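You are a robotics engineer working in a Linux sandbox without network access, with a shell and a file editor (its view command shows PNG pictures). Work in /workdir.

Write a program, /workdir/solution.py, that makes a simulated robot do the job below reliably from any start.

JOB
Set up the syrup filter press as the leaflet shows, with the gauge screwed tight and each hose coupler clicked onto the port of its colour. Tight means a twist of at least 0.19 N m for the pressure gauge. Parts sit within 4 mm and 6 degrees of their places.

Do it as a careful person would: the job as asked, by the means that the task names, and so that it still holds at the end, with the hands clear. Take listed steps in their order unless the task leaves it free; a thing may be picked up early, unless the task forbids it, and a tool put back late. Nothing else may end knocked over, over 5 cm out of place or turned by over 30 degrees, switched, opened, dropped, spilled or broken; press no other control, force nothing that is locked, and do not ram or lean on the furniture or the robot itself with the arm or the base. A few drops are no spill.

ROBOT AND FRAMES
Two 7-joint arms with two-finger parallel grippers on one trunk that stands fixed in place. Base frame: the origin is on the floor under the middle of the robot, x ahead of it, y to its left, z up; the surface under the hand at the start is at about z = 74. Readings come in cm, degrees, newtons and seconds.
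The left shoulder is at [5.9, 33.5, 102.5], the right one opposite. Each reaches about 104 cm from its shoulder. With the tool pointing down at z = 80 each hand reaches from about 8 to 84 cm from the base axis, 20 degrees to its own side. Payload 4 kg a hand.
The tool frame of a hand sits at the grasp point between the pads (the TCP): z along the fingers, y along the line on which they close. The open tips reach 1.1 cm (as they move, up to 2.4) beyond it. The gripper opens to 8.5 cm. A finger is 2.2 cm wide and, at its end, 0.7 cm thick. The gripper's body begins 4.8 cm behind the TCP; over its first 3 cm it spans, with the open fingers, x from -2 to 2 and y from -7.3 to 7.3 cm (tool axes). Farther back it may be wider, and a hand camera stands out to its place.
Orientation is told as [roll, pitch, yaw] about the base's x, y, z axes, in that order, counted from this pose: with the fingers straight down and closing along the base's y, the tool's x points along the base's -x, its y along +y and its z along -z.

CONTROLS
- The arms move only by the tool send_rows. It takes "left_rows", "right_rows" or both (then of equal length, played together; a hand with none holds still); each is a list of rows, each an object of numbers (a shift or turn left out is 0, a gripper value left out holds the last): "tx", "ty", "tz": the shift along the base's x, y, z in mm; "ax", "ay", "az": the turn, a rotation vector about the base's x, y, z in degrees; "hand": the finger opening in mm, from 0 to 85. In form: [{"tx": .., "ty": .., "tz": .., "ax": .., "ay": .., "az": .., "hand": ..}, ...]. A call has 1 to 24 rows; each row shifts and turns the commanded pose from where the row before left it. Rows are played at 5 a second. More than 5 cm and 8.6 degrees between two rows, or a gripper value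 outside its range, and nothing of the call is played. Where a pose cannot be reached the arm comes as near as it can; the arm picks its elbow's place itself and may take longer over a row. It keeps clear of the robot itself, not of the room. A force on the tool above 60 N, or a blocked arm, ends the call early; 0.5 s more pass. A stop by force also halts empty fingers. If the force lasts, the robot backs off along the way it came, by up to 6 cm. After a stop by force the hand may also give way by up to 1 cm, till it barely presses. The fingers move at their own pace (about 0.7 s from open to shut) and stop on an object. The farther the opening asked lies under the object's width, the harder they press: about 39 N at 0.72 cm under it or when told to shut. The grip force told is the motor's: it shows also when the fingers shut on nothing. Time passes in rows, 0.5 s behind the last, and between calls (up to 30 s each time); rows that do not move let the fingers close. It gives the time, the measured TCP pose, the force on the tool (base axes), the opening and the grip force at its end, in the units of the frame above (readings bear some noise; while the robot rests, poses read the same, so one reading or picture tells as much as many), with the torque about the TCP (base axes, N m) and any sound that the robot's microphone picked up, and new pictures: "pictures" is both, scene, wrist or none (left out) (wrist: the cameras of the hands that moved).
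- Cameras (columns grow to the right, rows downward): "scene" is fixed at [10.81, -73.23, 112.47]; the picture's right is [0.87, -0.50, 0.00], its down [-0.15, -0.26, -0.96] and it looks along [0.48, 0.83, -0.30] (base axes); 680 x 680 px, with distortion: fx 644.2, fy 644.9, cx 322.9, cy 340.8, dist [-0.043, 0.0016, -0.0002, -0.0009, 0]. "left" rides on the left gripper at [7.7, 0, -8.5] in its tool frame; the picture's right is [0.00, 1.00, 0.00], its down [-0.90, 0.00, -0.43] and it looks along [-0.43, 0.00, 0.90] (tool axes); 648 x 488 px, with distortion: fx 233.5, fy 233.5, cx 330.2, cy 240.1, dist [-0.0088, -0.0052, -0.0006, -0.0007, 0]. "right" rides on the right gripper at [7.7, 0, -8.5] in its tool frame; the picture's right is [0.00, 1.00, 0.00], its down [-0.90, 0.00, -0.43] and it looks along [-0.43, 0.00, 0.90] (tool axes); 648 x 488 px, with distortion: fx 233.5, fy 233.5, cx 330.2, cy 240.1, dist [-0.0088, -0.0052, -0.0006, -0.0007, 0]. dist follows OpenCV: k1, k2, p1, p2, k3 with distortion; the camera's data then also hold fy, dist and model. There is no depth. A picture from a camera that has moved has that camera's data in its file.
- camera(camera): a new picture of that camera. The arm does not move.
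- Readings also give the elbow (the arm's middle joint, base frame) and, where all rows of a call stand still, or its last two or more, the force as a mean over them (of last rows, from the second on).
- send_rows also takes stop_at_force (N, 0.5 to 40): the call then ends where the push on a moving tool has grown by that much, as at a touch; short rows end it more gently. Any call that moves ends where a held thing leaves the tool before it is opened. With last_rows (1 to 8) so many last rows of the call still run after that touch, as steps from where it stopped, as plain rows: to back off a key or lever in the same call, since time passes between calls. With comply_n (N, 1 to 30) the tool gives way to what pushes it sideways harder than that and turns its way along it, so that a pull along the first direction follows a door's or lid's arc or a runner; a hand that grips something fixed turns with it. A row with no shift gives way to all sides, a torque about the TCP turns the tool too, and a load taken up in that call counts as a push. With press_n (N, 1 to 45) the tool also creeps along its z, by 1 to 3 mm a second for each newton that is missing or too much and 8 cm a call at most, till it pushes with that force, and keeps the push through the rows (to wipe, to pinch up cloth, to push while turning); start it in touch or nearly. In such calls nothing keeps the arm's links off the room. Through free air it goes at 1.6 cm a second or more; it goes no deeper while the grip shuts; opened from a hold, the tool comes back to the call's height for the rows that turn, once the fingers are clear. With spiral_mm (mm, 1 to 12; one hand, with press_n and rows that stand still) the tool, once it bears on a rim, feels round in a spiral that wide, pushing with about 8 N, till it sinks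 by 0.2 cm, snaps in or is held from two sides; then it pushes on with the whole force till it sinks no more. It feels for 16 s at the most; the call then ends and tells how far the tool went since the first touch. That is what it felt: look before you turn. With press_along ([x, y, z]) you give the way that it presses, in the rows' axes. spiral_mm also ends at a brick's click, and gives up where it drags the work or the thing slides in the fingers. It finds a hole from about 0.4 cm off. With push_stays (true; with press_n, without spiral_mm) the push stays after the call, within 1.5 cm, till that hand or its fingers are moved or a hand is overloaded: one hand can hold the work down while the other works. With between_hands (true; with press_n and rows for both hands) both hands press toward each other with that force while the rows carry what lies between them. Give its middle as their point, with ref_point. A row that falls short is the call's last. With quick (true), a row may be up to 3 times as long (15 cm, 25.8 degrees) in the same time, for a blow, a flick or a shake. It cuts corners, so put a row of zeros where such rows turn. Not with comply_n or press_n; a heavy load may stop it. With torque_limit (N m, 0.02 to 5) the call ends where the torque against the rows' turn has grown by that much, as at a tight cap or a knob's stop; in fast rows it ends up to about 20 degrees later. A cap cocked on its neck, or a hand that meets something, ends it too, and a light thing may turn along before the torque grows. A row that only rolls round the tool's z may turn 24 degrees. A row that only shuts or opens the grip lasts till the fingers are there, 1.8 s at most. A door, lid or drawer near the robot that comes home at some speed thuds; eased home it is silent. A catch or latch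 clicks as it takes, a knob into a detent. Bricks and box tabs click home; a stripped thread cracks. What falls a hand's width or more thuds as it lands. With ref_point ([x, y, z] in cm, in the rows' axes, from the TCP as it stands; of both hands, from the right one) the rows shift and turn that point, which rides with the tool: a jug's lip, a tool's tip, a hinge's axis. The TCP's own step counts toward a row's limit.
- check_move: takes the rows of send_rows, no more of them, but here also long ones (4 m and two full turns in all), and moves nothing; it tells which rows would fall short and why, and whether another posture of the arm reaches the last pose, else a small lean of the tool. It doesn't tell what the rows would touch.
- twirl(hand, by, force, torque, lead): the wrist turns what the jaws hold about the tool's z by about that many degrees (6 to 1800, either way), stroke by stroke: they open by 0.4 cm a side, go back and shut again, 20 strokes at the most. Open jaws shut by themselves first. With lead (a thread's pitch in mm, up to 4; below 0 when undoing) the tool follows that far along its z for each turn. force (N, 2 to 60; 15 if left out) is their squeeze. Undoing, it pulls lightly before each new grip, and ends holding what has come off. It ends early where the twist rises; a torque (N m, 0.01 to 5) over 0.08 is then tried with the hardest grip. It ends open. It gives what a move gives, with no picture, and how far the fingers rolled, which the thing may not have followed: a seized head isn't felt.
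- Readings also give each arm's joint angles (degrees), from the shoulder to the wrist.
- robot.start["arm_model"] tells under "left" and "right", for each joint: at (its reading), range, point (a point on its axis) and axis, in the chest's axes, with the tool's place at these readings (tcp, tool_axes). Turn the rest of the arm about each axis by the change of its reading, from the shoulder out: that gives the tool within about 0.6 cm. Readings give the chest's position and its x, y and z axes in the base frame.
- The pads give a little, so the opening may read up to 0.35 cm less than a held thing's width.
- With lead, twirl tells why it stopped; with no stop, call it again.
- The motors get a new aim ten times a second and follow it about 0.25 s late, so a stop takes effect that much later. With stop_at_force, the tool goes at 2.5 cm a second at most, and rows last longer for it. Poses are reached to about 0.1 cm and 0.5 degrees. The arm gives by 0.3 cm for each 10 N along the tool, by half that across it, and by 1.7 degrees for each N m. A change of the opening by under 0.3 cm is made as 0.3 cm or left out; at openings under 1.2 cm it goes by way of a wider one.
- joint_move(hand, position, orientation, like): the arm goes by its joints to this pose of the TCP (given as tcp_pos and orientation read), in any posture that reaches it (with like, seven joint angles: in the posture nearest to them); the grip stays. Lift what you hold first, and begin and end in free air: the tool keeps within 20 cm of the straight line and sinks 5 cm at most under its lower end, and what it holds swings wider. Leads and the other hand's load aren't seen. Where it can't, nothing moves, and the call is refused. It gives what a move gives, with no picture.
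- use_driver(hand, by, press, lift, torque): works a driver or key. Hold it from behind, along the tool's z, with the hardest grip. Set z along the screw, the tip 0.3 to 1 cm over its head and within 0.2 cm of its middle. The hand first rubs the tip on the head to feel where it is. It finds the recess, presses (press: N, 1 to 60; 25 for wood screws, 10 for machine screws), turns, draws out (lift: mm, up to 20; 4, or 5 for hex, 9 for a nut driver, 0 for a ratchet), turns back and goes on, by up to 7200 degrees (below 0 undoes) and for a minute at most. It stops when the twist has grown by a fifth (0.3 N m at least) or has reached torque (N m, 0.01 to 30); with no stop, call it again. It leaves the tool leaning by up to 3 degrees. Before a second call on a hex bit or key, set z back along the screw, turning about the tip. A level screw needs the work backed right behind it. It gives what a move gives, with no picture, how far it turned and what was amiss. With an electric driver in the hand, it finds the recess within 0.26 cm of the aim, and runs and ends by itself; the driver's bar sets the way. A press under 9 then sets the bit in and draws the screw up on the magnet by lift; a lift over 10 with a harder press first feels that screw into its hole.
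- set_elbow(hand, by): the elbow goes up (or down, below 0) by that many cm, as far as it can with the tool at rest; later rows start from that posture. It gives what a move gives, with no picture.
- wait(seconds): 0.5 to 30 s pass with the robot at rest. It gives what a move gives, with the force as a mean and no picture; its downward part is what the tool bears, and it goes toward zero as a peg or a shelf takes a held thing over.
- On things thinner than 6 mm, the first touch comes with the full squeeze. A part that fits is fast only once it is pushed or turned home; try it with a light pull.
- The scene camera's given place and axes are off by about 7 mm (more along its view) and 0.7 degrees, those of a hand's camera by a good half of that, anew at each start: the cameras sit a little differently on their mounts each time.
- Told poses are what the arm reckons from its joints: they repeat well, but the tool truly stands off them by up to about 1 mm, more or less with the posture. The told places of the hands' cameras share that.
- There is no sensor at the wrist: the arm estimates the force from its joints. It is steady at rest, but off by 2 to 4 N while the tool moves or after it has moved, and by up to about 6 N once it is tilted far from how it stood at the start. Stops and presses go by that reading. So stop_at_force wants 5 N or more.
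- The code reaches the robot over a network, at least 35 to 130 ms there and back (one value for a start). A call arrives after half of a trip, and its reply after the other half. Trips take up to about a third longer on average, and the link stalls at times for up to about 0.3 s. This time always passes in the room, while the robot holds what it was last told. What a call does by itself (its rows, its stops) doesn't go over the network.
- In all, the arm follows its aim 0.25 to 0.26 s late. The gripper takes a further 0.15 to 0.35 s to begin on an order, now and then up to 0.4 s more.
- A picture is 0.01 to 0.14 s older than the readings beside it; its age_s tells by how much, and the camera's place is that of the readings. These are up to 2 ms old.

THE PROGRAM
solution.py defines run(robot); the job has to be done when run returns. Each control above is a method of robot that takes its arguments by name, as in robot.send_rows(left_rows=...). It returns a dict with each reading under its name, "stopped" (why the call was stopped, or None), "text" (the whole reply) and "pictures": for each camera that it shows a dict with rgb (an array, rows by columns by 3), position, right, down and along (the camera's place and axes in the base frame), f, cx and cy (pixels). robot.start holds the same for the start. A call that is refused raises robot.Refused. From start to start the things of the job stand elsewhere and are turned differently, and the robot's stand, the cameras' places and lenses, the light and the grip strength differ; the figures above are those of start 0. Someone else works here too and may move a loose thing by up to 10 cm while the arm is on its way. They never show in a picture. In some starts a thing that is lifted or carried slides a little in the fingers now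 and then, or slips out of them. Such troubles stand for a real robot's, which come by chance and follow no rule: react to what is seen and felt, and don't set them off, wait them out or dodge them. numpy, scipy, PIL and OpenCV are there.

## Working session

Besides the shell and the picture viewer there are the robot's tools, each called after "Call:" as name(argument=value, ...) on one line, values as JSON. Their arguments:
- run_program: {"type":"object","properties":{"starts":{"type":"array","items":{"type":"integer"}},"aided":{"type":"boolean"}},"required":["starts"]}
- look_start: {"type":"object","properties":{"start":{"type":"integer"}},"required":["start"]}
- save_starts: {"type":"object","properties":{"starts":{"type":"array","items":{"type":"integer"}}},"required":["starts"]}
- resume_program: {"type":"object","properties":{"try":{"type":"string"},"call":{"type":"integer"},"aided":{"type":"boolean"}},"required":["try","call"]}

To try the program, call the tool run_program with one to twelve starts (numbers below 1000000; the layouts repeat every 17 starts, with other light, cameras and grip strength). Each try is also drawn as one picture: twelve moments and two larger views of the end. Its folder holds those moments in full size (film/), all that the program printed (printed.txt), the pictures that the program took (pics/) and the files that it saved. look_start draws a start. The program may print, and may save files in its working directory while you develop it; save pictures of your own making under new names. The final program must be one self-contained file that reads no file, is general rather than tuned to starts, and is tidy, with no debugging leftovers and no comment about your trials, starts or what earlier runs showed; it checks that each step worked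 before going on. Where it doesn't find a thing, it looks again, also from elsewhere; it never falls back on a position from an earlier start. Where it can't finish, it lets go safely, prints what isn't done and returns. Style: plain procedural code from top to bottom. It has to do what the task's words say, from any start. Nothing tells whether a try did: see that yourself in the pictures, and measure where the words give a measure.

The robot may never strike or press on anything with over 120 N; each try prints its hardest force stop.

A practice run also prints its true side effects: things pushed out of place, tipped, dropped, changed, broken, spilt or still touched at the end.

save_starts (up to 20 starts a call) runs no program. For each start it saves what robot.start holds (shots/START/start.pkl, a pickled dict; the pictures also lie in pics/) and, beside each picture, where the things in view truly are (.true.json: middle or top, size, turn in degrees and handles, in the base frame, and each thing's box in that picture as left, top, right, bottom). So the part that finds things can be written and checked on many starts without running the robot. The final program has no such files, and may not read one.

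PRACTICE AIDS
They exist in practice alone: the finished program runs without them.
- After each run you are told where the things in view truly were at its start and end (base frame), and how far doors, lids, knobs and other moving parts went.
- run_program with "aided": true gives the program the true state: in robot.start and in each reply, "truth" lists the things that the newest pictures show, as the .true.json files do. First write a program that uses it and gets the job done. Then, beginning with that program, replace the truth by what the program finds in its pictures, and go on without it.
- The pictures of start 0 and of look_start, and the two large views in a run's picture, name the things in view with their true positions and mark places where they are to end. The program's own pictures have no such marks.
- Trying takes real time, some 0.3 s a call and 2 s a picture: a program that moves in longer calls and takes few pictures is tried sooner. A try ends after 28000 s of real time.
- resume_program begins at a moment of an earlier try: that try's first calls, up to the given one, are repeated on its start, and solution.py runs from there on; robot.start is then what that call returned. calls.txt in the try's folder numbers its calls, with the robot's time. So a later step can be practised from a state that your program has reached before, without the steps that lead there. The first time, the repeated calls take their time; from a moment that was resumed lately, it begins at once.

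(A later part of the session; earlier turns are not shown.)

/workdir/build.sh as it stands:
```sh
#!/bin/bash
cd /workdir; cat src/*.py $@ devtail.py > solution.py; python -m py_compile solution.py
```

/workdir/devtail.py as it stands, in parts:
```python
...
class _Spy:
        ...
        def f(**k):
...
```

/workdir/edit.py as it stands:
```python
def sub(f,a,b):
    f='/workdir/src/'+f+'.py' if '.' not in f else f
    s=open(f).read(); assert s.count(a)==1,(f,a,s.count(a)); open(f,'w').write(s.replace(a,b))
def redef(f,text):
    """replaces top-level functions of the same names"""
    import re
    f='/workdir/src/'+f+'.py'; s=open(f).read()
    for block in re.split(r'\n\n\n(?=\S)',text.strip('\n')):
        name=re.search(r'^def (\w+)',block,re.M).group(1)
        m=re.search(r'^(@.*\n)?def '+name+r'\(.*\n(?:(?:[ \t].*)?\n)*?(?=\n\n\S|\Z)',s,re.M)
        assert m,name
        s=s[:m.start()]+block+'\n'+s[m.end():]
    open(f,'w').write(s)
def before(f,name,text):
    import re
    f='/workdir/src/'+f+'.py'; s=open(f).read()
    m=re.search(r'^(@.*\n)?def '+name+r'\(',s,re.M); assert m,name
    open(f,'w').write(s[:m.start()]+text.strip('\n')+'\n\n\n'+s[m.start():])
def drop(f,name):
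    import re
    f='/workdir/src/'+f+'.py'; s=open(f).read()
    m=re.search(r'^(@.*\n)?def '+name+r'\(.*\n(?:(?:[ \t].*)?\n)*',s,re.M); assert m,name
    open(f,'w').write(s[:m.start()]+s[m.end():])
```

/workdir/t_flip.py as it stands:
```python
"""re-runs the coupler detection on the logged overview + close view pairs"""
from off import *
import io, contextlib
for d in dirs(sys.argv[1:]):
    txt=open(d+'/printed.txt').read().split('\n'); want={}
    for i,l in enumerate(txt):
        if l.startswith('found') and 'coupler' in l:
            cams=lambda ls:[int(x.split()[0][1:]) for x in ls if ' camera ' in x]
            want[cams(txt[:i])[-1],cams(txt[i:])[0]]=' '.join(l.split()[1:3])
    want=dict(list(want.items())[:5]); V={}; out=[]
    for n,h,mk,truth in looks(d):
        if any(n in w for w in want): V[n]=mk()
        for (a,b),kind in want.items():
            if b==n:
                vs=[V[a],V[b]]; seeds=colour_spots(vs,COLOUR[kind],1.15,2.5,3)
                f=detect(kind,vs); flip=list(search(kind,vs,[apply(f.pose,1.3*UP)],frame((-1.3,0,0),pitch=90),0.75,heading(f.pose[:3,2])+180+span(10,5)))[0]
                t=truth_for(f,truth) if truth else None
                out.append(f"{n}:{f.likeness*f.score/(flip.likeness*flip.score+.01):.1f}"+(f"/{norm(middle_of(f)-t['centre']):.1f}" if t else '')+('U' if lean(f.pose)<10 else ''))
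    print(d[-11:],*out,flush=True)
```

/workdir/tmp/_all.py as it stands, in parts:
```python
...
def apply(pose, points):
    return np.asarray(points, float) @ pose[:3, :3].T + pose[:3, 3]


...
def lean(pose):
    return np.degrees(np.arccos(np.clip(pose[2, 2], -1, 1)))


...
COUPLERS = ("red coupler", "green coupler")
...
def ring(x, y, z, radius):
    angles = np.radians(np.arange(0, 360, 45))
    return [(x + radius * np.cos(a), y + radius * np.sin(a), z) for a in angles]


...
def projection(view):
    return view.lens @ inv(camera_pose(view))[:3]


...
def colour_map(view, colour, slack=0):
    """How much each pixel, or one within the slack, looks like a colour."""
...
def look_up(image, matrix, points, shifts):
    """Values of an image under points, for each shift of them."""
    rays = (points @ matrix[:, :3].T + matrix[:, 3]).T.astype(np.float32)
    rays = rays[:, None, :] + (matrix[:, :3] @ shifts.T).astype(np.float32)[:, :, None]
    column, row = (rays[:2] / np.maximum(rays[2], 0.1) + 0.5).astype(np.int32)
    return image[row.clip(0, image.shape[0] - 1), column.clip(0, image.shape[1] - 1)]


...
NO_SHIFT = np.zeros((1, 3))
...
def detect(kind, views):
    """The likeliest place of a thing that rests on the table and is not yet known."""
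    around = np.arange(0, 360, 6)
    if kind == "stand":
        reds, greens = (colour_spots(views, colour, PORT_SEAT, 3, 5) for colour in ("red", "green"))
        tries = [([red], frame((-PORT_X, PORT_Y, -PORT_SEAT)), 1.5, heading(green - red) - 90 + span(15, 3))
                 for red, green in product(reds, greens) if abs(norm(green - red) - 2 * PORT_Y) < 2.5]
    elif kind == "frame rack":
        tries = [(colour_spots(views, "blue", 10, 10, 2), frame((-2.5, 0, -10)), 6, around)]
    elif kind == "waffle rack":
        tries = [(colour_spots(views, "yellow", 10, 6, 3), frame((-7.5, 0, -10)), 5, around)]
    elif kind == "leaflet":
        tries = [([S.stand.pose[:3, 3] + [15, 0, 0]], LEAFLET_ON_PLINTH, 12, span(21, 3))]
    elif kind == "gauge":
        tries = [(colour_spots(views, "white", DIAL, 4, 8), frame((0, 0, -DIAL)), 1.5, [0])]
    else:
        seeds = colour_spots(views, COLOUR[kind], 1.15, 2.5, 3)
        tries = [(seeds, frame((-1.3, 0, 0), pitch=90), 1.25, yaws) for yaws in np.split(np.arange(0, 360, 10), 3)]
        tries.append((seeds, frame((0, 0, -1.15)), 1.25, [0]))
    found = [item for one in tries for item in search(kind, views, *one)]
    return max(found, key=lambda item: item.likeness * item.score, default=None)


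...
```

```bash
cd /workdir && python - <<'E'
s=open('t_flip.py').read()
s=s.replace("""+('U' if lean(f.pose)<10 else ''))""","""+('U' if lean(f.pose)<10 else '')+' b%.1f/%.1f'%tuple(np.mean([look_up(colour_map(v,'brass'),projection(v),apply(g.pose,[p for z in (3.4,3.9,4.4) for p in ring(0,0,z,0.35)]),NO_SHIFT).mean() for v in vs]) for g in (f,flip)))""")
open('t_flip.py','w').write(s)
E
(OMP_NUM_THREADS=1 ./py t_flip.py '024*' '019*' > tmp/a.txt 2>&1 &); OMP_NUM_THREADS=1 ./py t_flip.py '025*' '018*'; sleep 5; cat tmp/a.txt
```

```text
025_start63 301:9.0 b0.8/0.0 309:1.9 b0.7/0.0 312:4.0 b0.8/0.0 318:4.1 b0.7/0.0 324:3.7 b0.8/0.0
025_start64 262:1.6 b0.4/0.0 306:3.1 b0.4/0.0
025_start65 203:4.5 b0.8/0.0 233:3.7 b0.4/0.0 266:6.0 b0.7/0.0 293:2.3 b0.6/0.0
025_start66 203:2.6 b0.7/0.0 230:2.6 b0.4/0.0 265:2.2 b0.7/0.0
025_start67 202:3.3 b0.6/0.0 234:2.1 b0.5/0.1 262:6.0 b0.4/0.0
025_start68 258:1.5 b0.2/0.0 293:1.4 b0.5/0.0 314:1.3 b0.5/0.0 332:1.2 b0.5/0.0 351:1.2 b0.5/0.0
025_start69 283:13.3 b0.9/0.0 321:3.6 b0.6/0.0
025_start70 200:10.7 b0.6/0.0 236:4.5 b0.9/0.0
025_start71 202:1.8 b0.7/0.0 238:1.8 b0.7/0.0
025_start72 265:4.8 b0.7/0.0 302:2.4 b0.4/0.0
025_start73 203:3.2 b0.5/0.0 258:2144.3 b0.5/0.0 279:3.3 b0.5/0.0 313:4.4 b0.8/0.0
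025_start74 206:2.7 b0.6/0.0 238:2.8 b0.5/0.0 277:4.9 b0.7/0.0
018_start31 187:4.7/0.1 b0.5/0.0 204:3.0/0.1 b0.6/0.0 229:2.3/0.1 b0.7/0.0 242:3.0/0.1 b0.4/0.0 269:4.5/0.1 b0.8/0.0
018_start32
018_start33 171:4.1/0.2 b0.5/0.0 185:2.6/0.1 b0.3/0.0 204:2.1/0.3 b0.6/0.0 234:2.8/0.2 b0.5/0.0 261:4.5/0.3 b0.4/0.0
018_start34 187:1.7/0.1 b0.3/0.0 219:1.9/0.1 b0.5/0.0
018_start35 186:7.6/0.1 b0.7/0.0 221:4.7/0.1 b0.6/0.0 238:2.7/0.1 b0.7/0.0
018_start36 185:15.6/0.2 b0.5/0.0 211:3.7/0.1 b0.9/0.0
018_start37 230:1.7/0.1 b0.6/0.0 265:1.6/0.1 b0.5/0.0
018_start38 234:3.8/0.1 b0.5/0.0 260:1.8/0.1 b0.4/0.0
018_start39 187:3.2/0.1 b0.6/0.0 223:2608.7/0.1 b0.6/0.0 239:3511.3/0.1 b0.7/0.0 258:1.7/0.1 b0.6/0.0
018_start40 230:2.5/0.1 b0.7/0.0 254:2.7/0.1 b0.7/0.0 281:3.5/0.1 b0.9/0.0
018_start41 243:5.7/0.1 b0.9/0.1 266:3.8/0.1 b0.5/0.0 285:1.8/0.1 b0.5/0.1
018_start42 198:3.6/0.1 b0.4/0.0 224:5.6/0.1 b0.5/0.0
024_start51 207:1.5/0.2 b0.3/0.0 246:2.0/0.1 b0.8/0.0
024_start52 205:5.6/0.2 b0.4/0.0 241:2.5/0.2 b0.4/0.0
024_start53 201:12.1/0.1 b0.5/0.0 237:5.0/0.1 b0.9/0.0 260:12.4/0.1 b0.6/0.0
024_start54 205:2.8/0.1 b0.3/0.0 247:2.8/0.1 b0.4/0.0
024_start55 273:3.0/0.1 b0.6/0.0 315:1.9/0.1 b0.7/0.0
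024_start56 206:4.0/0.2 b0.5/0.0 249:1931.0/0.1 b0.5/0.0 270:4.4/0.3 b0.6/0.0
024_start57 207:2.2/0.1 b0.7/0.0 230:5.0/0.4 b0.5/0.0 255:2.8/0.1 b0.3/0.0 288:7.2/0.1 b0.7/0.1 310:3.0/0.1 b0.8/0.0
024_start58 356:4.6/0.1 b0.7/0.0 393:1.8/0.1 b0.5/0.0 419:1.7/0.1 b0.5/0.0
024_start59 204:5.3/0.1 b0.5/0.0 235:9.1/0.1 b0.5/0.0
024_start60 202:3.9/0.1 b0.1/0.0 244:4.0/0.1 b0.6/0.0
024_start61 202:2.5/0.1 b0.6/0.0 228:2.7/0.1 b0.8/0.0 261:3.0/0.1 b0.9/0.0
024_start62 197:2.1/0.1 b0.5/0.0 236:2.5/0.1 b0.4/0.0 273:2.9/0.1 b0.3/0.0
019_start33 170:3.4/0.1 b0.7/0.0 197:1.9/0.1 b0.5/0.1 224:5.1/0.2 b0.4/0.0
019_start43 181:2.9/0.2 b0.8/0.0 190:2.7/0.2 b0.4/0.0 217:4.1/0.1 b0.8/0.0 243:4.0/0.1 b0.8/0.0
019_start44 185:2.6/0.1 b0.6/0.0 205:2.0/0.1 b0.8/0.0 236:2.8/0.1 b0.8/0.0
019_start45 181:1.7/0.1 b0.5/0.0 208:2.7/0.1 b0.2/0.0 240:3.1/0.2 b0.3/0.0
019_start46
019_start47 185:7.3/0.1 b0.9/0.0 217:3.1/0.1 b0.8/0.0
019_start49 226:2.3/0.1 b0.5/0.0 249:3.4/0.1 b0.5/0.0 275:2.1/0.1 b0.7/0.0
019_start50
```

```bash
cd /workdir && python - <<'E'
from edit import *
before('b_vision','likeness','''def brass_share(item, views):
    """The share of a coupler's barb that shows brass; it tells the two ends apart."""
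    if item.kind not in COUPLERS:
        return 1.0
    barb = apply(item.pose, [point for z in (3.4, 3.9, 4.4) for point in ring(0, 0, z, 0.35)])
    return np.mean([look_up(colour_map(view, "brass"), projection(view), barb, NO_SHIFT) for view in views])
''')
sub('b_vision','key=lambda item: item.likeness * item.score, default=None)','key=lambda item: item.likeness * item.score * (0.4 + brass_share(item, views)), default=None)')
E
./build.sh; OMP_NUM_THREADS=1 ./py t_flip.py '025_start68'
```

```text
025_start68 258:1.5 b0.2/0.0 293:1.4 b0.5/0.0 314:1.3 b0.5/0.0 332:1.2 b0.5/0.0 351:1.2 b0.5/0.0
```

Call:
run_program(starts=[68,69,58,75,76,77,78,79,80,81,82,84], aided=true)

```text
start 68: the program ran to its end; ended at 918 s after 438 calls; force stops 0; side effects: none; picture: runs/026_start68/film.png
truly, at the start (base frame, cm): filter press stand middle [54.9, 4.0, 87.5], turned -85.0 degrees; filter frame middle [48.2, 39.8, 80.6], turned -62.0 degrees; waffle plate middle [56.5, -16.6, 81.3], turned -82.0 degrees; filter frame middle [50.5, 35.4, 80.6], turned -62.0 degrees; waffle plate middle [57.2, -21.5, 81.3], turned -82.0 degrees; filter frame middle [52.9, 31.0, 80.6], turned -62.0 degrees; waffle plate middle [57.9, -26.5, 81.3], turned -82.0 degrees; filter frame middle [55.2, 26.6, 80.6], turned -62.0 degrees; end plate middle [45.8, 44.2, 81.3], turned -62.0 degrees; closing wedge middle [58.7, -31.4, 82.0], turned -82.0 degrees; pressure gauge middle [40.0, 14.2, 75.5], turned -29.0 degrees; hose coupler middle [39.5, 0.8, 75.1], turned 104.0 degrees; hose coupler middle [45.7, -26.4, 75.1], turned -92.0 degrees; press leaflet middle [74.6, 5.9, 95.3], turned -87.0 degrees; slotted holder middle [50.5, 35.4, 76.5], turned -62.0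 degrees; slotted holder middle [57.6, -24.0, 76.5], turned -82.0 degrees
truly, at the end (base frame, cm): filter press stand middle [54.9, 4.0, 87.5], turned -85.0 degrees; filter frame middle [55.4, -1.0, 81.8], turned -85.0 degrees; waffle plate middle [54.8, 7.0, 82.5], turned -85.0 degrees; filter frame middle [55.1, 2.2, 81.8], turned -85.0 degrees; waffle plate middle [55.0, 3.8, 82.5], turned -85.0 degrees; filter frame middle [54.8, 5.4, 81.8], turned -85.0 degrees; waffle plate middle [55.4, 0.6, 82.5], turned -85.0 degrees; filter frame middle [54.6, 8.6, 81.8], turned -85.0 degrees; end plate middle [55.6, -2.8, 82.5], turned -85.0 degrees; closing wedge middle [55.7, -4.8, 83.2], turned -85.0 degrees; pressure gauge middle [54.0, 14.2, 101.8], turned 49.0 degrees; hose coupler middle [48.8, 13.7, 87.7], turned 148.0 degrees; hose coupler middle [59.2, 14.7, 87.7], turned -11.0 degrees; slotted holder middle [50.5, 35.4, 76.5], turned -62.0 degrees

start 69: the program ran to its end; ended at 919 s after 437 calls; force stops 0; side effects: press frame0 on the floor; picture: runs/026_start69/film.png
truly, at the start (base frame, cm): filter press stand middle [48.1, 4.2, 87.5], turned -80.0 degrees; filter frame middle [57.5, 42.3, 80.6], turned -115.0 degrees; waffle plate middle [54.3, -18.3, 81.3], turned -86.0 degrees; filter frame middle [55.4, 37.8, 80.6], turned -115.0 degrees; waffle plate middle [54.6, -23.3, 81.3], turned -86.0 degrees; filter frame middle [53.3, 33.3, 80.6], turned -115.0 degrees; waffle plate middle [54.9, -28.3, 81.3], turned -86.0 degrees; filter frame middle [51.1, 28.8, 80.6], turned -115.0 degrees; end plate middle [59.7, 46.8, 81.3], turned -115.0 degrees; closing wedge middle [55.3, -33.3, 82.0], turned -86.0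 degrees; pressure gauge middle [39.2, 36.7, 75.5], turned -151.0 degrees; hose coupler middle [41.4, -17.0, 75.1], turned -180.0 degrees; hose coupler middle [38.0, -21.6, 75.1], turned 16.0 degrees; press leaflet middle [73.1, 4.5, 95.3], turned -88.0 degrees; slotted holder middle [54.8, -25.8, 76.5], turned -86.0 degrees; slotted holder middle [55.4, 37.8, 76.5], turned -115.0 degrees
truly, at the end (base frame, cm): filter press stand middle [48.1, 4.2, 87.5], turned -80.0 degrees; filter frame middle [-3.8, 51.3, 1.0], turned -104.0 degrees; waffle plate middle [47.6, 7.2, 82.5], turned -80.0 degrees; filter frame middle [48.5, 2.4, 81.8], turned -80.0 degrees; waffle plate middle [48.2, 4.0, 82.5], turned -80.0 degrees; filter frame middle [47.9, 5.6, 81.8], turned -80.0 degrees; waffle plate middle [48.8, 0.9, 82.5], turned -80.0 degrees; filter frame middle [47.3, 8.8, 81.8], turned -80.0 degrees; end plate middle [59.7, 46.8, 81.3], turned -115.0 degrees; closing wedge middle [55.3, -33.3, 82.0], turned -86.0 degrees; pressure gauge middle [39.2, 35.0, 75.8], turned -148.0 degrees; hose coupler middle [41.4, -17.0, 75.1], turned -180.0 degrees; hose coupler middle [38.0, -21.6, 75.1], turned 16.0 degrees; slotted holder middle [55.4, 37.8, 76.5], turned -115.0 degrees; slotted holder middle [54.8, -25.8, 76.5], turned -86.0 degrees

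start 58: the program ran to its end; ended at 869 s after 426 calls; force stops 0; side effects: none; picture: runs/026_start58/film.png
truly, at the start (base frame, cm): filter press stand middle [69.5, 6.5, 87.5], turned -90.0 degrees; filter frame middle [66.4, 40.5, 80.6], turned -86.0 degrees; waffle plate middle [64.8, -20.7, 81.3], turned -94.0 degrees; filter frame middle [66.8, 35.5, 80.6], turned -86.0 degrees; waffle plate middle [64.5, -25.7, 81.3], turned -94.0 degrees; filter frame middle [67.1, 30.5, 80.6], turned -86.0 degrees; waffle plate middle [64.1, -30.7, 81.3], turned -94.0 degrees; filter frame middle [67.5, 25.5, 80.6], turned -86.0 degrees; end plate middle [66.0, 45.5, 81.3], turned -86.0 degrees; closing wedge middle [63.8, -35.7, 82.0], turned -94.0 degrees; pressure gauge middle [54.8, 9.9, 75.5], turned -178.0 degrees; hose coupler middle [56.2, -2.0, 75.1], turned -48.0 degrees; hose coupler middle [57.6, -10.6, 75.1], turned 24.0 degrees; slotted holder middle [64.3, -28.2, 76.5], turned -94.0 degrees; slotted holder middle [66.8, 35.5, 76.5], turned -86.0 degrees; press leaflet middle [90.9, 6.2, 95.3], turned -85.0 degrees
truly, at the end (base frame, cm): filter press stand middle [69.5, 6.5, 87.5], turned -90.0 degrees; filter frame middle [69.6, 1.5, 81.8], turned -90.0 degrees; waffle plate middle [69.5, 9.6, 82.5], turned -90.0 degrees; filter frame middle [69.5, 4.7, 81.8], turned -90.0 degrees; waffle plate middle [69.6, 6.3, 82.5], turned -90.0 degrees; filter frame middle [69.6, 8.0, 81.8], turned -90.0 degrees; waffle plate middle [69.6, 3.1, 82.5], turned -90.0 degrees; filter frame middle [69.4, 11.2, 81.8], turned -90.0 degrees; end plate middle [69.6, -0.3, 82.5], turned -90.0 degrees; closing wedge middle [69.6,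 -2.4, 83.2], turned -90.0 degrees; pressure gauge middle [69.5, 16.8, 101.8], turned -70.0 degrees; hose coupler middle [64.3, 16.8, 87.7], turned 165.0 degrees; hose coupler middle [74.7, 16.8, 87.7], turned 94.0 degrees

start 75: the program ran to its end; ended at 955 s after 468 calls; force stops 0; side effects: none; picture: runs/026_start75/film.png
truly, at the start (base frame, cm): filter press stand middle [69.5, 6.5, 87.5], turned -90.0 degrees; filter frame middle [66.4, 40.5, 80.6], turned -86.0 degrees; waffle plate middle [64.8, -20.7, 81.3], turned -94.0 degrees; filter frame middle [66.8, 35.5, 80.6], turned -86.0 degrees; waffle plate middle [64.5, -25.7, 81.3], turned -94.0 degrees; filter frame middle [67.1, 30.5, 80.6], turned -86.0 degrees; waffle plate middle [64.1, -30.7, 81.3], turned -94.0 degrees; filter frame middle [67.5, 25.5, 80.6], turned -86.0 degrees; end plate middle [66.0, 45.5, 81.3], turned -86.0 degrees; closing wedge middle [63.8, -35.7, 82.0], turned -94.0 degrees; pressure gauge middle [54.7, 9.9, 75.5], turned -178.0 degrees; hose coupler middle [56.2, -2.0, 75.1], turned -48.0 degrees; hose coupler middle [57.6, -10.5, 75.1], turned 24.0 degrees; slotted holder middle [64.3, -28.2, 76.5], turned -94.0 degrees
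truly, at the end (base frame, cm): filter press stand middle [69.5, 6.6, 87.5], turned -90.0 degrees; filter frame middle [69.5, 1.6, 81.8], turned -90.0 degrees; waffle plate middle [69.5, 9.6, 82.5], turned -90.0 degrees; filter frame middle [69.4, 4.8, 81.8], turned -90.0 degrees; waffle plate middle [69.5, 6.4, 82.5], turned -90.0 degrees; filter frame middle [69.5, 8.0, 81.8], turned -90.0 degrees; waffle plate middle [69.6, 3.2, 82.5], turned -90.0 degrees; filter frame middle [69.5, 11.2, 81.8], turned -90.0 degrees; end plate middle [69.6, -0.3, 82.5], turned -90.0 degrees; closing wedge middle [69.5, -2.3, 83.2], turned -90.0 degrees; pressure gauge middle [69.4, 16.8, 101.8], turned -44.0 degrees; hose coupler middle [64.2, 16.8, 87.7], turned 165.0 degrees; hose coupler middle [74.6, 16.8, 87.7], turned 96.0 degrees

start 76: the program ran to its end; ended at 828 s after 398 calls; force stops 0; side effects: none; picture: runs/026_start76/film.png
truly, at the start (base frame, cm): filter press stand middle [44.0, 12.9, 87.5], turned 90.0 degrees; filter frame middle [47.0, 47.0, 80.6], turned -91.0 degrees; waffle plate middle [45.6, -15.6, 81.3], turned -69.0 degrees; filter frame middle [46.9, 42.0, 80.6], turned -91.0 degrees; waffle plate middle [47.4, -20.2, 81.3], turned -69.0 degrees; filter frame middle [46.8, 37.0, 80.6], turned -91.0 degrees; waffle plate middle [49.2, -24.9, 81.3], turned -69.0 degrees; filter frame middle [46.7, 32.0, 80.6], turned -91.0 degrees; end plate middle [47.1, 52.0, 81.3], turned -91.0 degrees; closing wedge middle [50.9, -29.6, 82.0], turned -69.0 degrees; pressure gauge middle [32.5, 41.5, 75.5], turned 99.0 degrees; hose coupler middle [32.0, -13.6, 75.1], turned 18.0 degrees; hose coupler middle [30.2, 1.2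, 75.1], turned 55.0 degrees; press leaflet middle [66.3, 11.5, 95.3], turned -90.0 degrees; slotted holder middle [46.9, 42.0, 76.5], turned -91.0 degrees; slotted holder middle [48.3, -22.6, 76.5], turned -69.0 degrees
truly, at the end (base frame, cm): filter press stand middle [44.0, 12.9, 87.5], turned 90.0 degrees; filter frame middle [44.1, 17.9, 81.8], turned -90.0 degrees; waffle plate middle [44.0, 9.9, 82.5], turned -90.0 degrees; filter frame middle [44.1, 14.7, 81.8], turned -91.0 degrees; waffle plate middle [44.1, 13.1, 82.5], turned -91.0 degrees; filter frame middle [44.0, 11.5, 81.8], turned -90.0 degrees; waffle plate middle [44.1, 16.3, 82.5], turned -91.0 degrees; filter frame middle [44.0, 8.3, 81.8], turned -90.0 degrees; end plate middle [44.0, 19.7, 82.5], turned -90.0 degrees; closing wedge middle [44.2, 21.7, 83.2], turned -91.0 degrees; pressure gauge middle [43.9, 2.7, 101.8], turned 151.0 degrees; hose coupler middle [49.1, 2.6, 87.7], turned -67.0 degrees; hose coupler middle [38.7, 2.7, 87.7], turned -135.0 degrees; slotted holder middle [48.3, -22.6, 76.5], turned -69.0 degrees

start 77: the program ran to its end; ended at 707 s after 337 calls; force stops 0; side effects: none; picture: runs/026_start77/film.png
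truly, at the start (base frame, cm): filter press stand middle [40.1, 9.2, 87.5], turned 107.0 degrees; filter frame middle [48.1, 50.5, 80.6], turned -118.0 degrees; waffle plate middle [45.6, -11.9, 81.3], turned -73.0 degrees; filter frame middle [45.7, 46.1, 80.6], turned -118.0 degrees; waffle plate middle [47.1, -16.7, 81.3], turned -73.0 degrees; filter frame middle [43.4, 41.7, 80.6], turned -118.0 degrees; waffle plate middle [48.5, -21.4, 81.3], turned -73.0 degrees; filter frame middle [41.1, 37.3, 80.6], turned -118.0 degrees; end plate middle [50.4, 55.0, 81.3], turned -118.0 degrees; closing wedge middle [49.9, -26.2, 82.0], turned -73.0 degrees; pressure gauge middle [29.9, 49.1, 75.5], turned -25.0 degrees; hose coupler middle [28.8, -20.1, 75.1], turned -46.0 degrees; hose coupler middle [33.5, -31.6, 75.1], turned -11.0 degrees; press leaflet middle [65.2, 8.8, 95.3], turned -91.0 degrees; slotted holder middle [47.8, -19.1, 76.5], turned -73.0 degrees
truly, at the end (base frame, cm): filter press stand middle [40.1, 9.2, 87.5], turned 107.0 degrees; filter frame middle [38.7, 13.9, 81.8], turned 107.0 degrees; waffle plate middle [41.0, 6.2, 82.5], turned 107.0 degrees; filter frame middle [39.6, 10.8, 81.8], turned 107.0 degrees; waffle plate middle [40.1, 9.3, 82.5], turned -73.0 degrees; filter frame middle [40.6, 7.8, 81.8], turned -73.0 degrees; waffle plate middle [39.1, 12.3, 82.5], turned -73.0 degrees; filter frame middle [41.5, 4.7, 81.8], turned -73.0 degrees; end plate middle [38.1, 15.6, 82.5], turned 107.0 degrees; closing wedge middle [37.5, 17.6, 83.2], turned -73.0 degrees; pressure gauge middle [43.2, -0.6, 101.8], turned -67.0 degrees; hose coupler middle [48.2, 0.9, 87.7], turned -56.0 degrees; hose coupler middle [38.2, -2.2, 87.7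], turned 137.0 degrees; slotted holder middle [45.7, 46.1, 76.5], turned -118.0 degrees; slotted holder middle [47.8, -19.1, 76.5], turned -73.0 degrees

start 78: the program ran to its end; ended at 762 s after 359 calls; force stops 0; side effects: none; picture: runs/026_start78/film.png
truly, at the start (base frame, cm): filter press stand middle [41.8, 2.6, 87.5], turned 76.0 degrees; filter frame middle [47.0, 36.8, 80.6], turned -119.0 degrees; waffle plate middle [46.1, -20.6, 81.3], turned -83.0 degrees; filter frame middle [44.6, 32.5, 80.6], turned -119.0 degrees; waffle plate middle [46.7, -25.5, 81.3], turned -83.0 degrees; filter frame middle [42.2, 28.1, 80.6], turned -119.0 degrees; waffle plate middle [47.3, -30.5, 81.3], turned -83.0 degrees; filter frame middle [39.8, 23.7, 80.6], turned -119.0 degrees; end plate middle [49.4, 41.2, 81.3], turned -119.0 degrees; closing wedge middle [48.0, -35.4, 82.0], turned -83.0 degrees; pressure gauge middle [57.1, 51.2, 75.5], turned -26.0 degrees; hose coupler middle [32.1, -42.0, 75.1], turned 175.0 degrees; hose coupler middle [26.2, -21.7, 75.1], turned 146.0 degrees; press leaflet middle [67.2, 3.6, 95.3], turned -94.0 degrees; slotted holder middle [47.0, -28.0, 76.5], turned -83.0 degrees; slotted holder middle [44.6, 32.5, 76.5], turned -119.0 degrees
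truly, at the end (base frame, cm): filter press stand middle [41.8, 2.6, 87.5], turned 76.0 degrees; filter frame middle [42.9, 7.4, 81.8], turned -104.0 degrees; waffle plate middle [41.1, -0.4, 82.5], turned -104.0 degrees; filter frame middle [42.1, 4.3, 81.8], turned -104.0 degrees; waffle plate middle [41.8, 2.7, 82.5], turned -104.0 degrees; filter frame middle [41.4, 1.2, 81.8], turned -104.0 degrees; waffle plate middle [42.6, 5.8, 82.5], turned -104.0 degrees; filter frame middle [40.7, -1.9, 81.8], turned -104.0 degrees; end plate middle [43.3, 9.2, 82.5], turned -104.0 degrees; closing wedge middle [43.9, 11.2, 83.2], turned -104.0 degrees; pressure gauge middle [39.3, -7.4, 101.8], turned -10.0 degrees; hose coupler middle [44.4, -8.6, 87.7], turned -49.0 degrees; hose coupler middle [34.3, -6.1, 87.7], turned -105.0 degrees; slotted holder middle [44.6, 32.5, 76.5], turned -119.0 degrees; slotted holder middle [47.0, -28.0, 76.5], turned -83.0 degrees

start 79: the program ran to its end; ended at 583 s after 274 calls; force stops 0; side effects: none; picture: runs/026_start79/film.png
truly, at the start (base frame, cm): filter press stand middle [40.7, 5.5, 87.5], turned -97.0 degrees; filter frame middle [45.4, 39.5, 80.6], turned -100.0 degrees; waffle plate middle [41.2, -22.2, 81.3], turned -91.0 degrees; filter frame middle [44.5, 34.6, 80.6], turned -100.0 degrees; waffle plate middle [41.2, -27.2, 81.3], turned -91.0 degrees; filter frame middle [43.6, 29.6, 80.6], turned -100.0 degrees; waffle plate middle [41.1, -32.2, 81.3], turned -91.0 degrees; filter frame middle [42.8, 24.7, 80.6], turned -100.0 degrees; end plate middle [46.2, 44.4, 81.3], turned -100.0 degrees; closing wedge middle [41.0, -37.2, 82.0], turned -91.0 degrees; pressure gauge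 middle [25.9, 11.0, 75.5], turned 57.0 degrees; hose coupler middle [48.5, -15.4, 75.1], turned 111.0 degrees; hose coupler middle [26.2, -22.3, 75.1], turned 39.0 degrees; press leaflet middle [61.6, 2.6, 95.3], turned -91.0 degrees; slotted holder middle [41.1, -29.7, 76.5], turned -91.0 degrees; slotted holder middle [44.5, 34.6, 76.5], turned -100.0 degrees
truly, at the end (base frame, cm): filter press stand middle [40.7, 5.5, 87.5], turned -97.0 degrees; filter frame middle [40.5, 3.7, 81.8], turned -97.0 degrees; waffle plate middle [41.2, 8.5, 82.5], turned -97.0 degrees; filter frame middle [40.9, 6.9, 81.8], turned -97.0 degrees; waffle plate middle [40.7, 5.3, 82.5], turned -97.0 degrees; filter frame middle [41.4, 10.1, 81.8], turned -97.0 degrees; waffle plate middle [40.3, 2.1, 82.5], turned -97.0 degrees; filter frame middle [42.8, 24.7, 80.6], turned -100.0 degrees; end plate middle [46.2, 44.4, 81.3], turned -100.0 degrees; closing wedge middle [41.0, -37.2, 82.0], turned -91.0 degrees; pressure gauge middle [25.9, 11.0, 75.5], turned 57.0 degrees; hose coupler middle [48.5, -15.4, 75.1], turned 111.0 degrees; hose coupler middle [26.2, -22.3, 75.1], turned 39.0 degrees; slotted holder middle [41.1, -29.7, 76.5], turned -91.0 degrees; slotted holder middle [44.5, 34.6, 76.5], turned -100.0 degrees

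start 80: the program ran to its end; ended at 1060 s after 517 calls; force stops 0; side effects: none; picture: runs/026_start80/film.png
truly, at the start (base frame, cm): filter press stand middle [67.9, 0.5, 87.5], turned -87.0 degrees; filter frame middle [69.2, 40.2, 80.6], turned -67.0 degrees; waffle plate middle [66.3, -23.5, 81.3], turned -66.0 degrees; filter frame middle [71.2, 35.6, 80.6], turned -67.0 degrees; waffle plate middle [68.3, -28.1, 81.3], turned -66.0 degrees; filter frame middle [73.2, 31.0, 80.6], turned -67.0 degrees; waffle plate middle [70.3, -32.7, 81.3], turned -66.0 degrees; filter frame middle [75.1, 26.4, 80.6], turned -67.0 degrees; end plate middle [67.3, 44.8, 81.3], turned -67.0 degrees; closing wedge middle [72.3, -37.2, 82.0], turned -66.0 degrees; pressure gauge middle [55.9, 19.5, 75.5], turned 122.0 degrees; hose coupler middle [80.8, -17.2, 75.1], turned 86.0 degrees; hose coupler middle [55.0, -2.5, 75.1], turned -44.0 degrees; slotted holder middle [69.3, -30.4, 76.5], turned -66.0 degrees
truly, at the end (base frame, cm): filter press stand middle [67.9, 0.5, 87.5], turned -87.0 degrees; filter frame middle [68.1, -4.4, 81.8], turned -87.0 degrees; waffle plate middle [67.8, 3.6, 82.5], turned -87.0 degrees; filter frame middle [67.9, -1.2, 81.8], turned -87.0 degrees; waffle plate middle [67.9, 0.4, 82.5], turned 93.0 degrees; filter frame middle [67.8, 2.0, 81.8], turned -87.0 degrees; waffle plate middle [68.0, -2.8, 82.5], turned 93.0 degrees; filter frame middle [67.7, 5.2, 81.8], turned -87.0 degrees; end plate middle [68.3, -6.4, 82.5], turned -87.0 degrees; closing wedge middle [68.5, -8.4, 83.2], turned 93.0 degrees; pressure gauge middle [67.3, 10.8, 101.8], turned 124.0 degrees; hose coupler middle [62.1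, 10.5, 87.7], turned 164.0 degrees; hose coupler middle [72.5, 11.1, 87.7], turned 110.0 degrees

start 81: the program ran to its end; ended at 758 s after 352 calls; force stops 0; side effects: none; picture: runs/026_start81/film.png
truly, at the start (base frame, cm): filter press stand middle [48.4, 7.5, 87.5], turned 90.0 degrees; filter frame middle [54.7, 41.5, 80.6], turned -119.0 degrees; waffle plate middle [43.4, -13.1, 81.3], turned -90.0 degrees; filter frame middle [52.3, 37.2, 80.6], turned -119.0 degrees; waffle plate middle [43.4, -18.1, 81.3], turned -90.0 degrees; filter frame middle [49.9, 32.8, 80.6], turned -119.0 degrees; waffle plate middle [43.4, -23.1, 81.3], turned -90.0 degrees; filter frame middle [47.5, 28.4, 80.6], turned -119.0 degrees; end plate middle [57.1, 45.9, 81.3], turned -119.0 degrees; closing wedge middle [43.4, -28.1, 82.0], turned -90.0 degrees; pressure gauge middle [35.3, 14.9, 75.5], turned 74.0 degrees; hose coupler middle [50.3, -39.6, 75.1], turned 148.0 degrees; hose coupler middle [31.7, -28.4, 75.1], turned -124.0 degrees; slotted holder middle [43.4, -20.6, 76.5], turned -90.0 degrees; press leaflet middle [73.6, 6.5, 95.3], turned -92.0 degrees; slotted holder middle [52.3, 37.2, 76.5], turned -119.0 degrees
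truly, at the end (base frame, cm): filter press stand middle [48.4, 7.5, 87.5], turned 90.0 degrees; filter frame middle [48.5, 12.4, 81.8], turned -90.0 degrees; waffle plate middle [48.4, 4.4, 82.5], turned -90.0 degrees; filter frame middle [48.4, 9.2, 81.8], turned -90.0 degrees; waffle plate middle [48.5, 7.6, 82.5], turned -90.0 degrees; filter frame middle [48.4, 6.0, 81.8], turned -90.0 degrees; waffle plate middle [48.5, 10.8, 82.5], turned -90.0 degrees; filter frame middle [48.5, 2.8, 81.8], turned -90.0 degrees; end plate middle [48.5, 14.2, 82.5], turned -90.0 degrees; closing wedge middle [48.6, 16.2, 83.2], turned -90.0 degrees; pressure gauge middle [48.4, -2.8, 101.8], turned 52.0 degrees; hose coupler middle [53.6, -2.8, 87.7], turned 67.0 degrees; hose coupler middle [43.2, -2.8, 87.7], turned -158.0 degrees; slotted holder middle [43.4, -20.6, 76.5], turned -90.0 degrees; slotted holder middle [52.3, 37.2, 76.5], turned -119.0 degrees

start 82: the program ran to its end; ended at 813 s after 373 calls; force stops 0; side effects: none; picture: runs/026_start82/film.png
truly, at the start (base frame, cm): filter press stand middle [51.0, 7.3, 87.5], turned -93.0 degrees; filter frame middle [43.1, 41.6, 80.6], turned -61.0 degrees; waffle plate middle [49.0, -19.1, 81.3], turned -93.0 degrees; filter frame middle [45.5, 37.3, 80.6], turned -61.0 degrees; waffle plate middle [48.8, -24.1, 81.3], turned -93.0 degrees; filter frame middle [47.9, 32.9, 80.6], turned -61.0 degrees; waffle plate middle [48.6, -29.1, 81.3], turned -93.0 degrees; filter frame middle [50.3, 28.5, 80.6], turned -61.0 degrees; end plate middle [40.7, 46.0, 81.3], turned -61.0 degrees; closing wedge middle [48.3, -34.1, 82.0], turned -93.0 degrees; pressure gauge middle [37.6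, 11.6, 75.5], turned 47.0 degrees; hose coupler middle [50.9, -10.6, 75.1], turned -24.0 degrees; hose coupler middle [38.3, -1.8, 75.1], turned 74.0 degrees; slotted holder middle [48.7, -26.6, 76.5], turned -93.0 degrees; press leaflet middle [73.4, 1.7, 95.3], turned -89.0 degrees; slotted holder middle [45.5, 37.3, 76.5], turned -61.0 degrees
truly, at the end (base frame, cm): filter press stand middle [51.1, 7.3, 87.5], turned -93.0 degrees; filter frame middle [50.8, 2.4, 81.8], turned -93.0 degrees; waffle plate middle [51.2, 10.4, 82.5], turned -93.0 degrees; filter frame middle [50.9, 5.6, 81.8], turned -93.0 degrees; waffle plate middle [51.1, 7.2, 82.5], turned -93.0 degrees; filter frame middle [51.2, 8.8, 81.8], turned -93.0 degrees; waffle plate middle [50.9, 4.0, 82.5], turned -93.0 degrees; filter frame middle [51.3, 12.0, 81.8], turned 87.0 degrees; end plate middle [50.8, 0.6, 82.5], turned -93.0 degrees; closing wedge middle [50.7, -1.5, 83.2], turned -93.0 degrees; pressure gauge middle [51.5, 17.6, 101.8], turned 117.0 degrees; hose coupler middle [46.3, 17.8, 87.7], turned -110.0 degrees; hose coupler middle [56.7, 17.3, 87.7], turned -106.0 degrees; slotted holder middle [45.5, 37.3, 76.5], turned -61.0 degrees

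start 84: the program ran to its end; ended at 914 s after 425 calls; force stops 0; side effects: none; picture: runs/026_start84/film.png
truly, at the start (base frame, cm): filter press stand middle [49.0, 45.7, 87.5], turned -87.0 degrees; filter frame middle [56.3, 85.8, 80.6], turned -106.0 degrees; waffle plate middle [48.8, 20.3, 81.3], turned -112.0 degrees; filter frame middle [54.9, 81.0, 80.6], turned -106.0 degrees; waffle plate middle [46.9, 15.6, 81.3], turned -112.0 degrees; filter frame middle [53.6, 76.2, 80.6], turned -106.0 degrees; waffle plate middle [45.1, 11.0, 81.3], turned -112.0 degrees; filter frame middle [52.2, 71.4, 80.6], turned -106.0 degrees; end plate middle [57.7, 90.6, 81.3], turned -106.0 degrees; closing wedge middle [43.2, 6.3, 82.0], turned -112.0 degrees; pressure gauge middle [35.4, 40.2, 75.5], turned 42.0 degrees; hose coupler middle [39.7, 28.6, 75.1], turned 9.0 degrees; hose coupler middle [57.7, 26.8, 75.1], turned -113.0 degrees; slotted holder middle [46.0, 13.3, 76.5], turned -112.0 degrees; press leaflet middle [70.3, 46.2, 95.3], turned -92.0 degrees
truly, at the end (base frame, cm): filter press stand middle [49.0, 45.7, 87.5], turned -87.0 degrees; filter frame middle [49.3, 40.8, 81.8], turned -87.0 degrees; waffle plate middle [48.8, 48.8, 82.5], turned -87.0 degrees; filter frame middle [49.0, 44.0, 81.8], turned -87.0 degrees; waffle plate middle [49.0, 45.6, 82.5], turned -87.0 degrees; filter frame middle [48.9, 47.2, 81.8], turned -87.0 degrees; waffle plate middle [49.2, 42.4, 82.5], turned -87.0 degrees; filter frame middle [48.8, 50.4, 81.8], turned -87.0 degrees; end plate middle [49.2, 39.0, 82.5], turned 93.0 degrees; closing wedge middle [49.4, 36.9, 83.2], turned -87.0 degrees; pressure gauge middle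 [48.5, 56.0, 101.8], turned 132.0 degrees; hose coupler middle [43.3, 55.7, 87.7], turned 120.0 degrees; hose coupler middle [53.7, 56.2, 87.7], turned 103.0 degrees; slotted holder middle [54.9, 81.0, 76.5], turned -106.0 degrees
```

```bash
cd /workdir && ./pr 026_start79 'AGAIN|MOVED|Not done|is set up|NOTE|left the tool|short|thud|cpu' 220 | tail -40; echo ------; ./pr 026_start69 'AGAIN|MOVED|Not done|is set up|NOTE|left the tool|short|thud|cpu' 220 | tail -50; wc -l src/*.py
```

```text
Not done: frame, end plate, wedge, red coupler, green coupler, gauge
cpu 124 wall 672
------
   #152 313.7 send_ l  [58.45, 30.04, 105.9] [0.0, -0.3, 74.4] F [-0.3, 0.0, -0.6] T [0.1, -0.07, -0.06] w 0.0 heard: thud stopped in row 13: the held thing left the tool
   #154 315.8 send_ l  [58.55, 31.22, 104.01] [0.2, 0.2, 90.0] F [0.9, -0.8, -0.6] T [0.29, 0.06, 0.0] w 0.0 heard: thud, thud
AGAIN frame
AGAIN frame
AGAIN frame
Not done: frame, end plate, wedge, red coupler, green coupler, gauge
cpu 251 wall 1022
   291 src/a_base.py
   366 src/b_vision.py
   167 src/b_wsearch.py
   339 src/c_arm.py
   275 src/d_plan.py
   250 src/e_steps.py
   477 src/f_steps.py
    17 src/y_dev.py
  2182 total
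```

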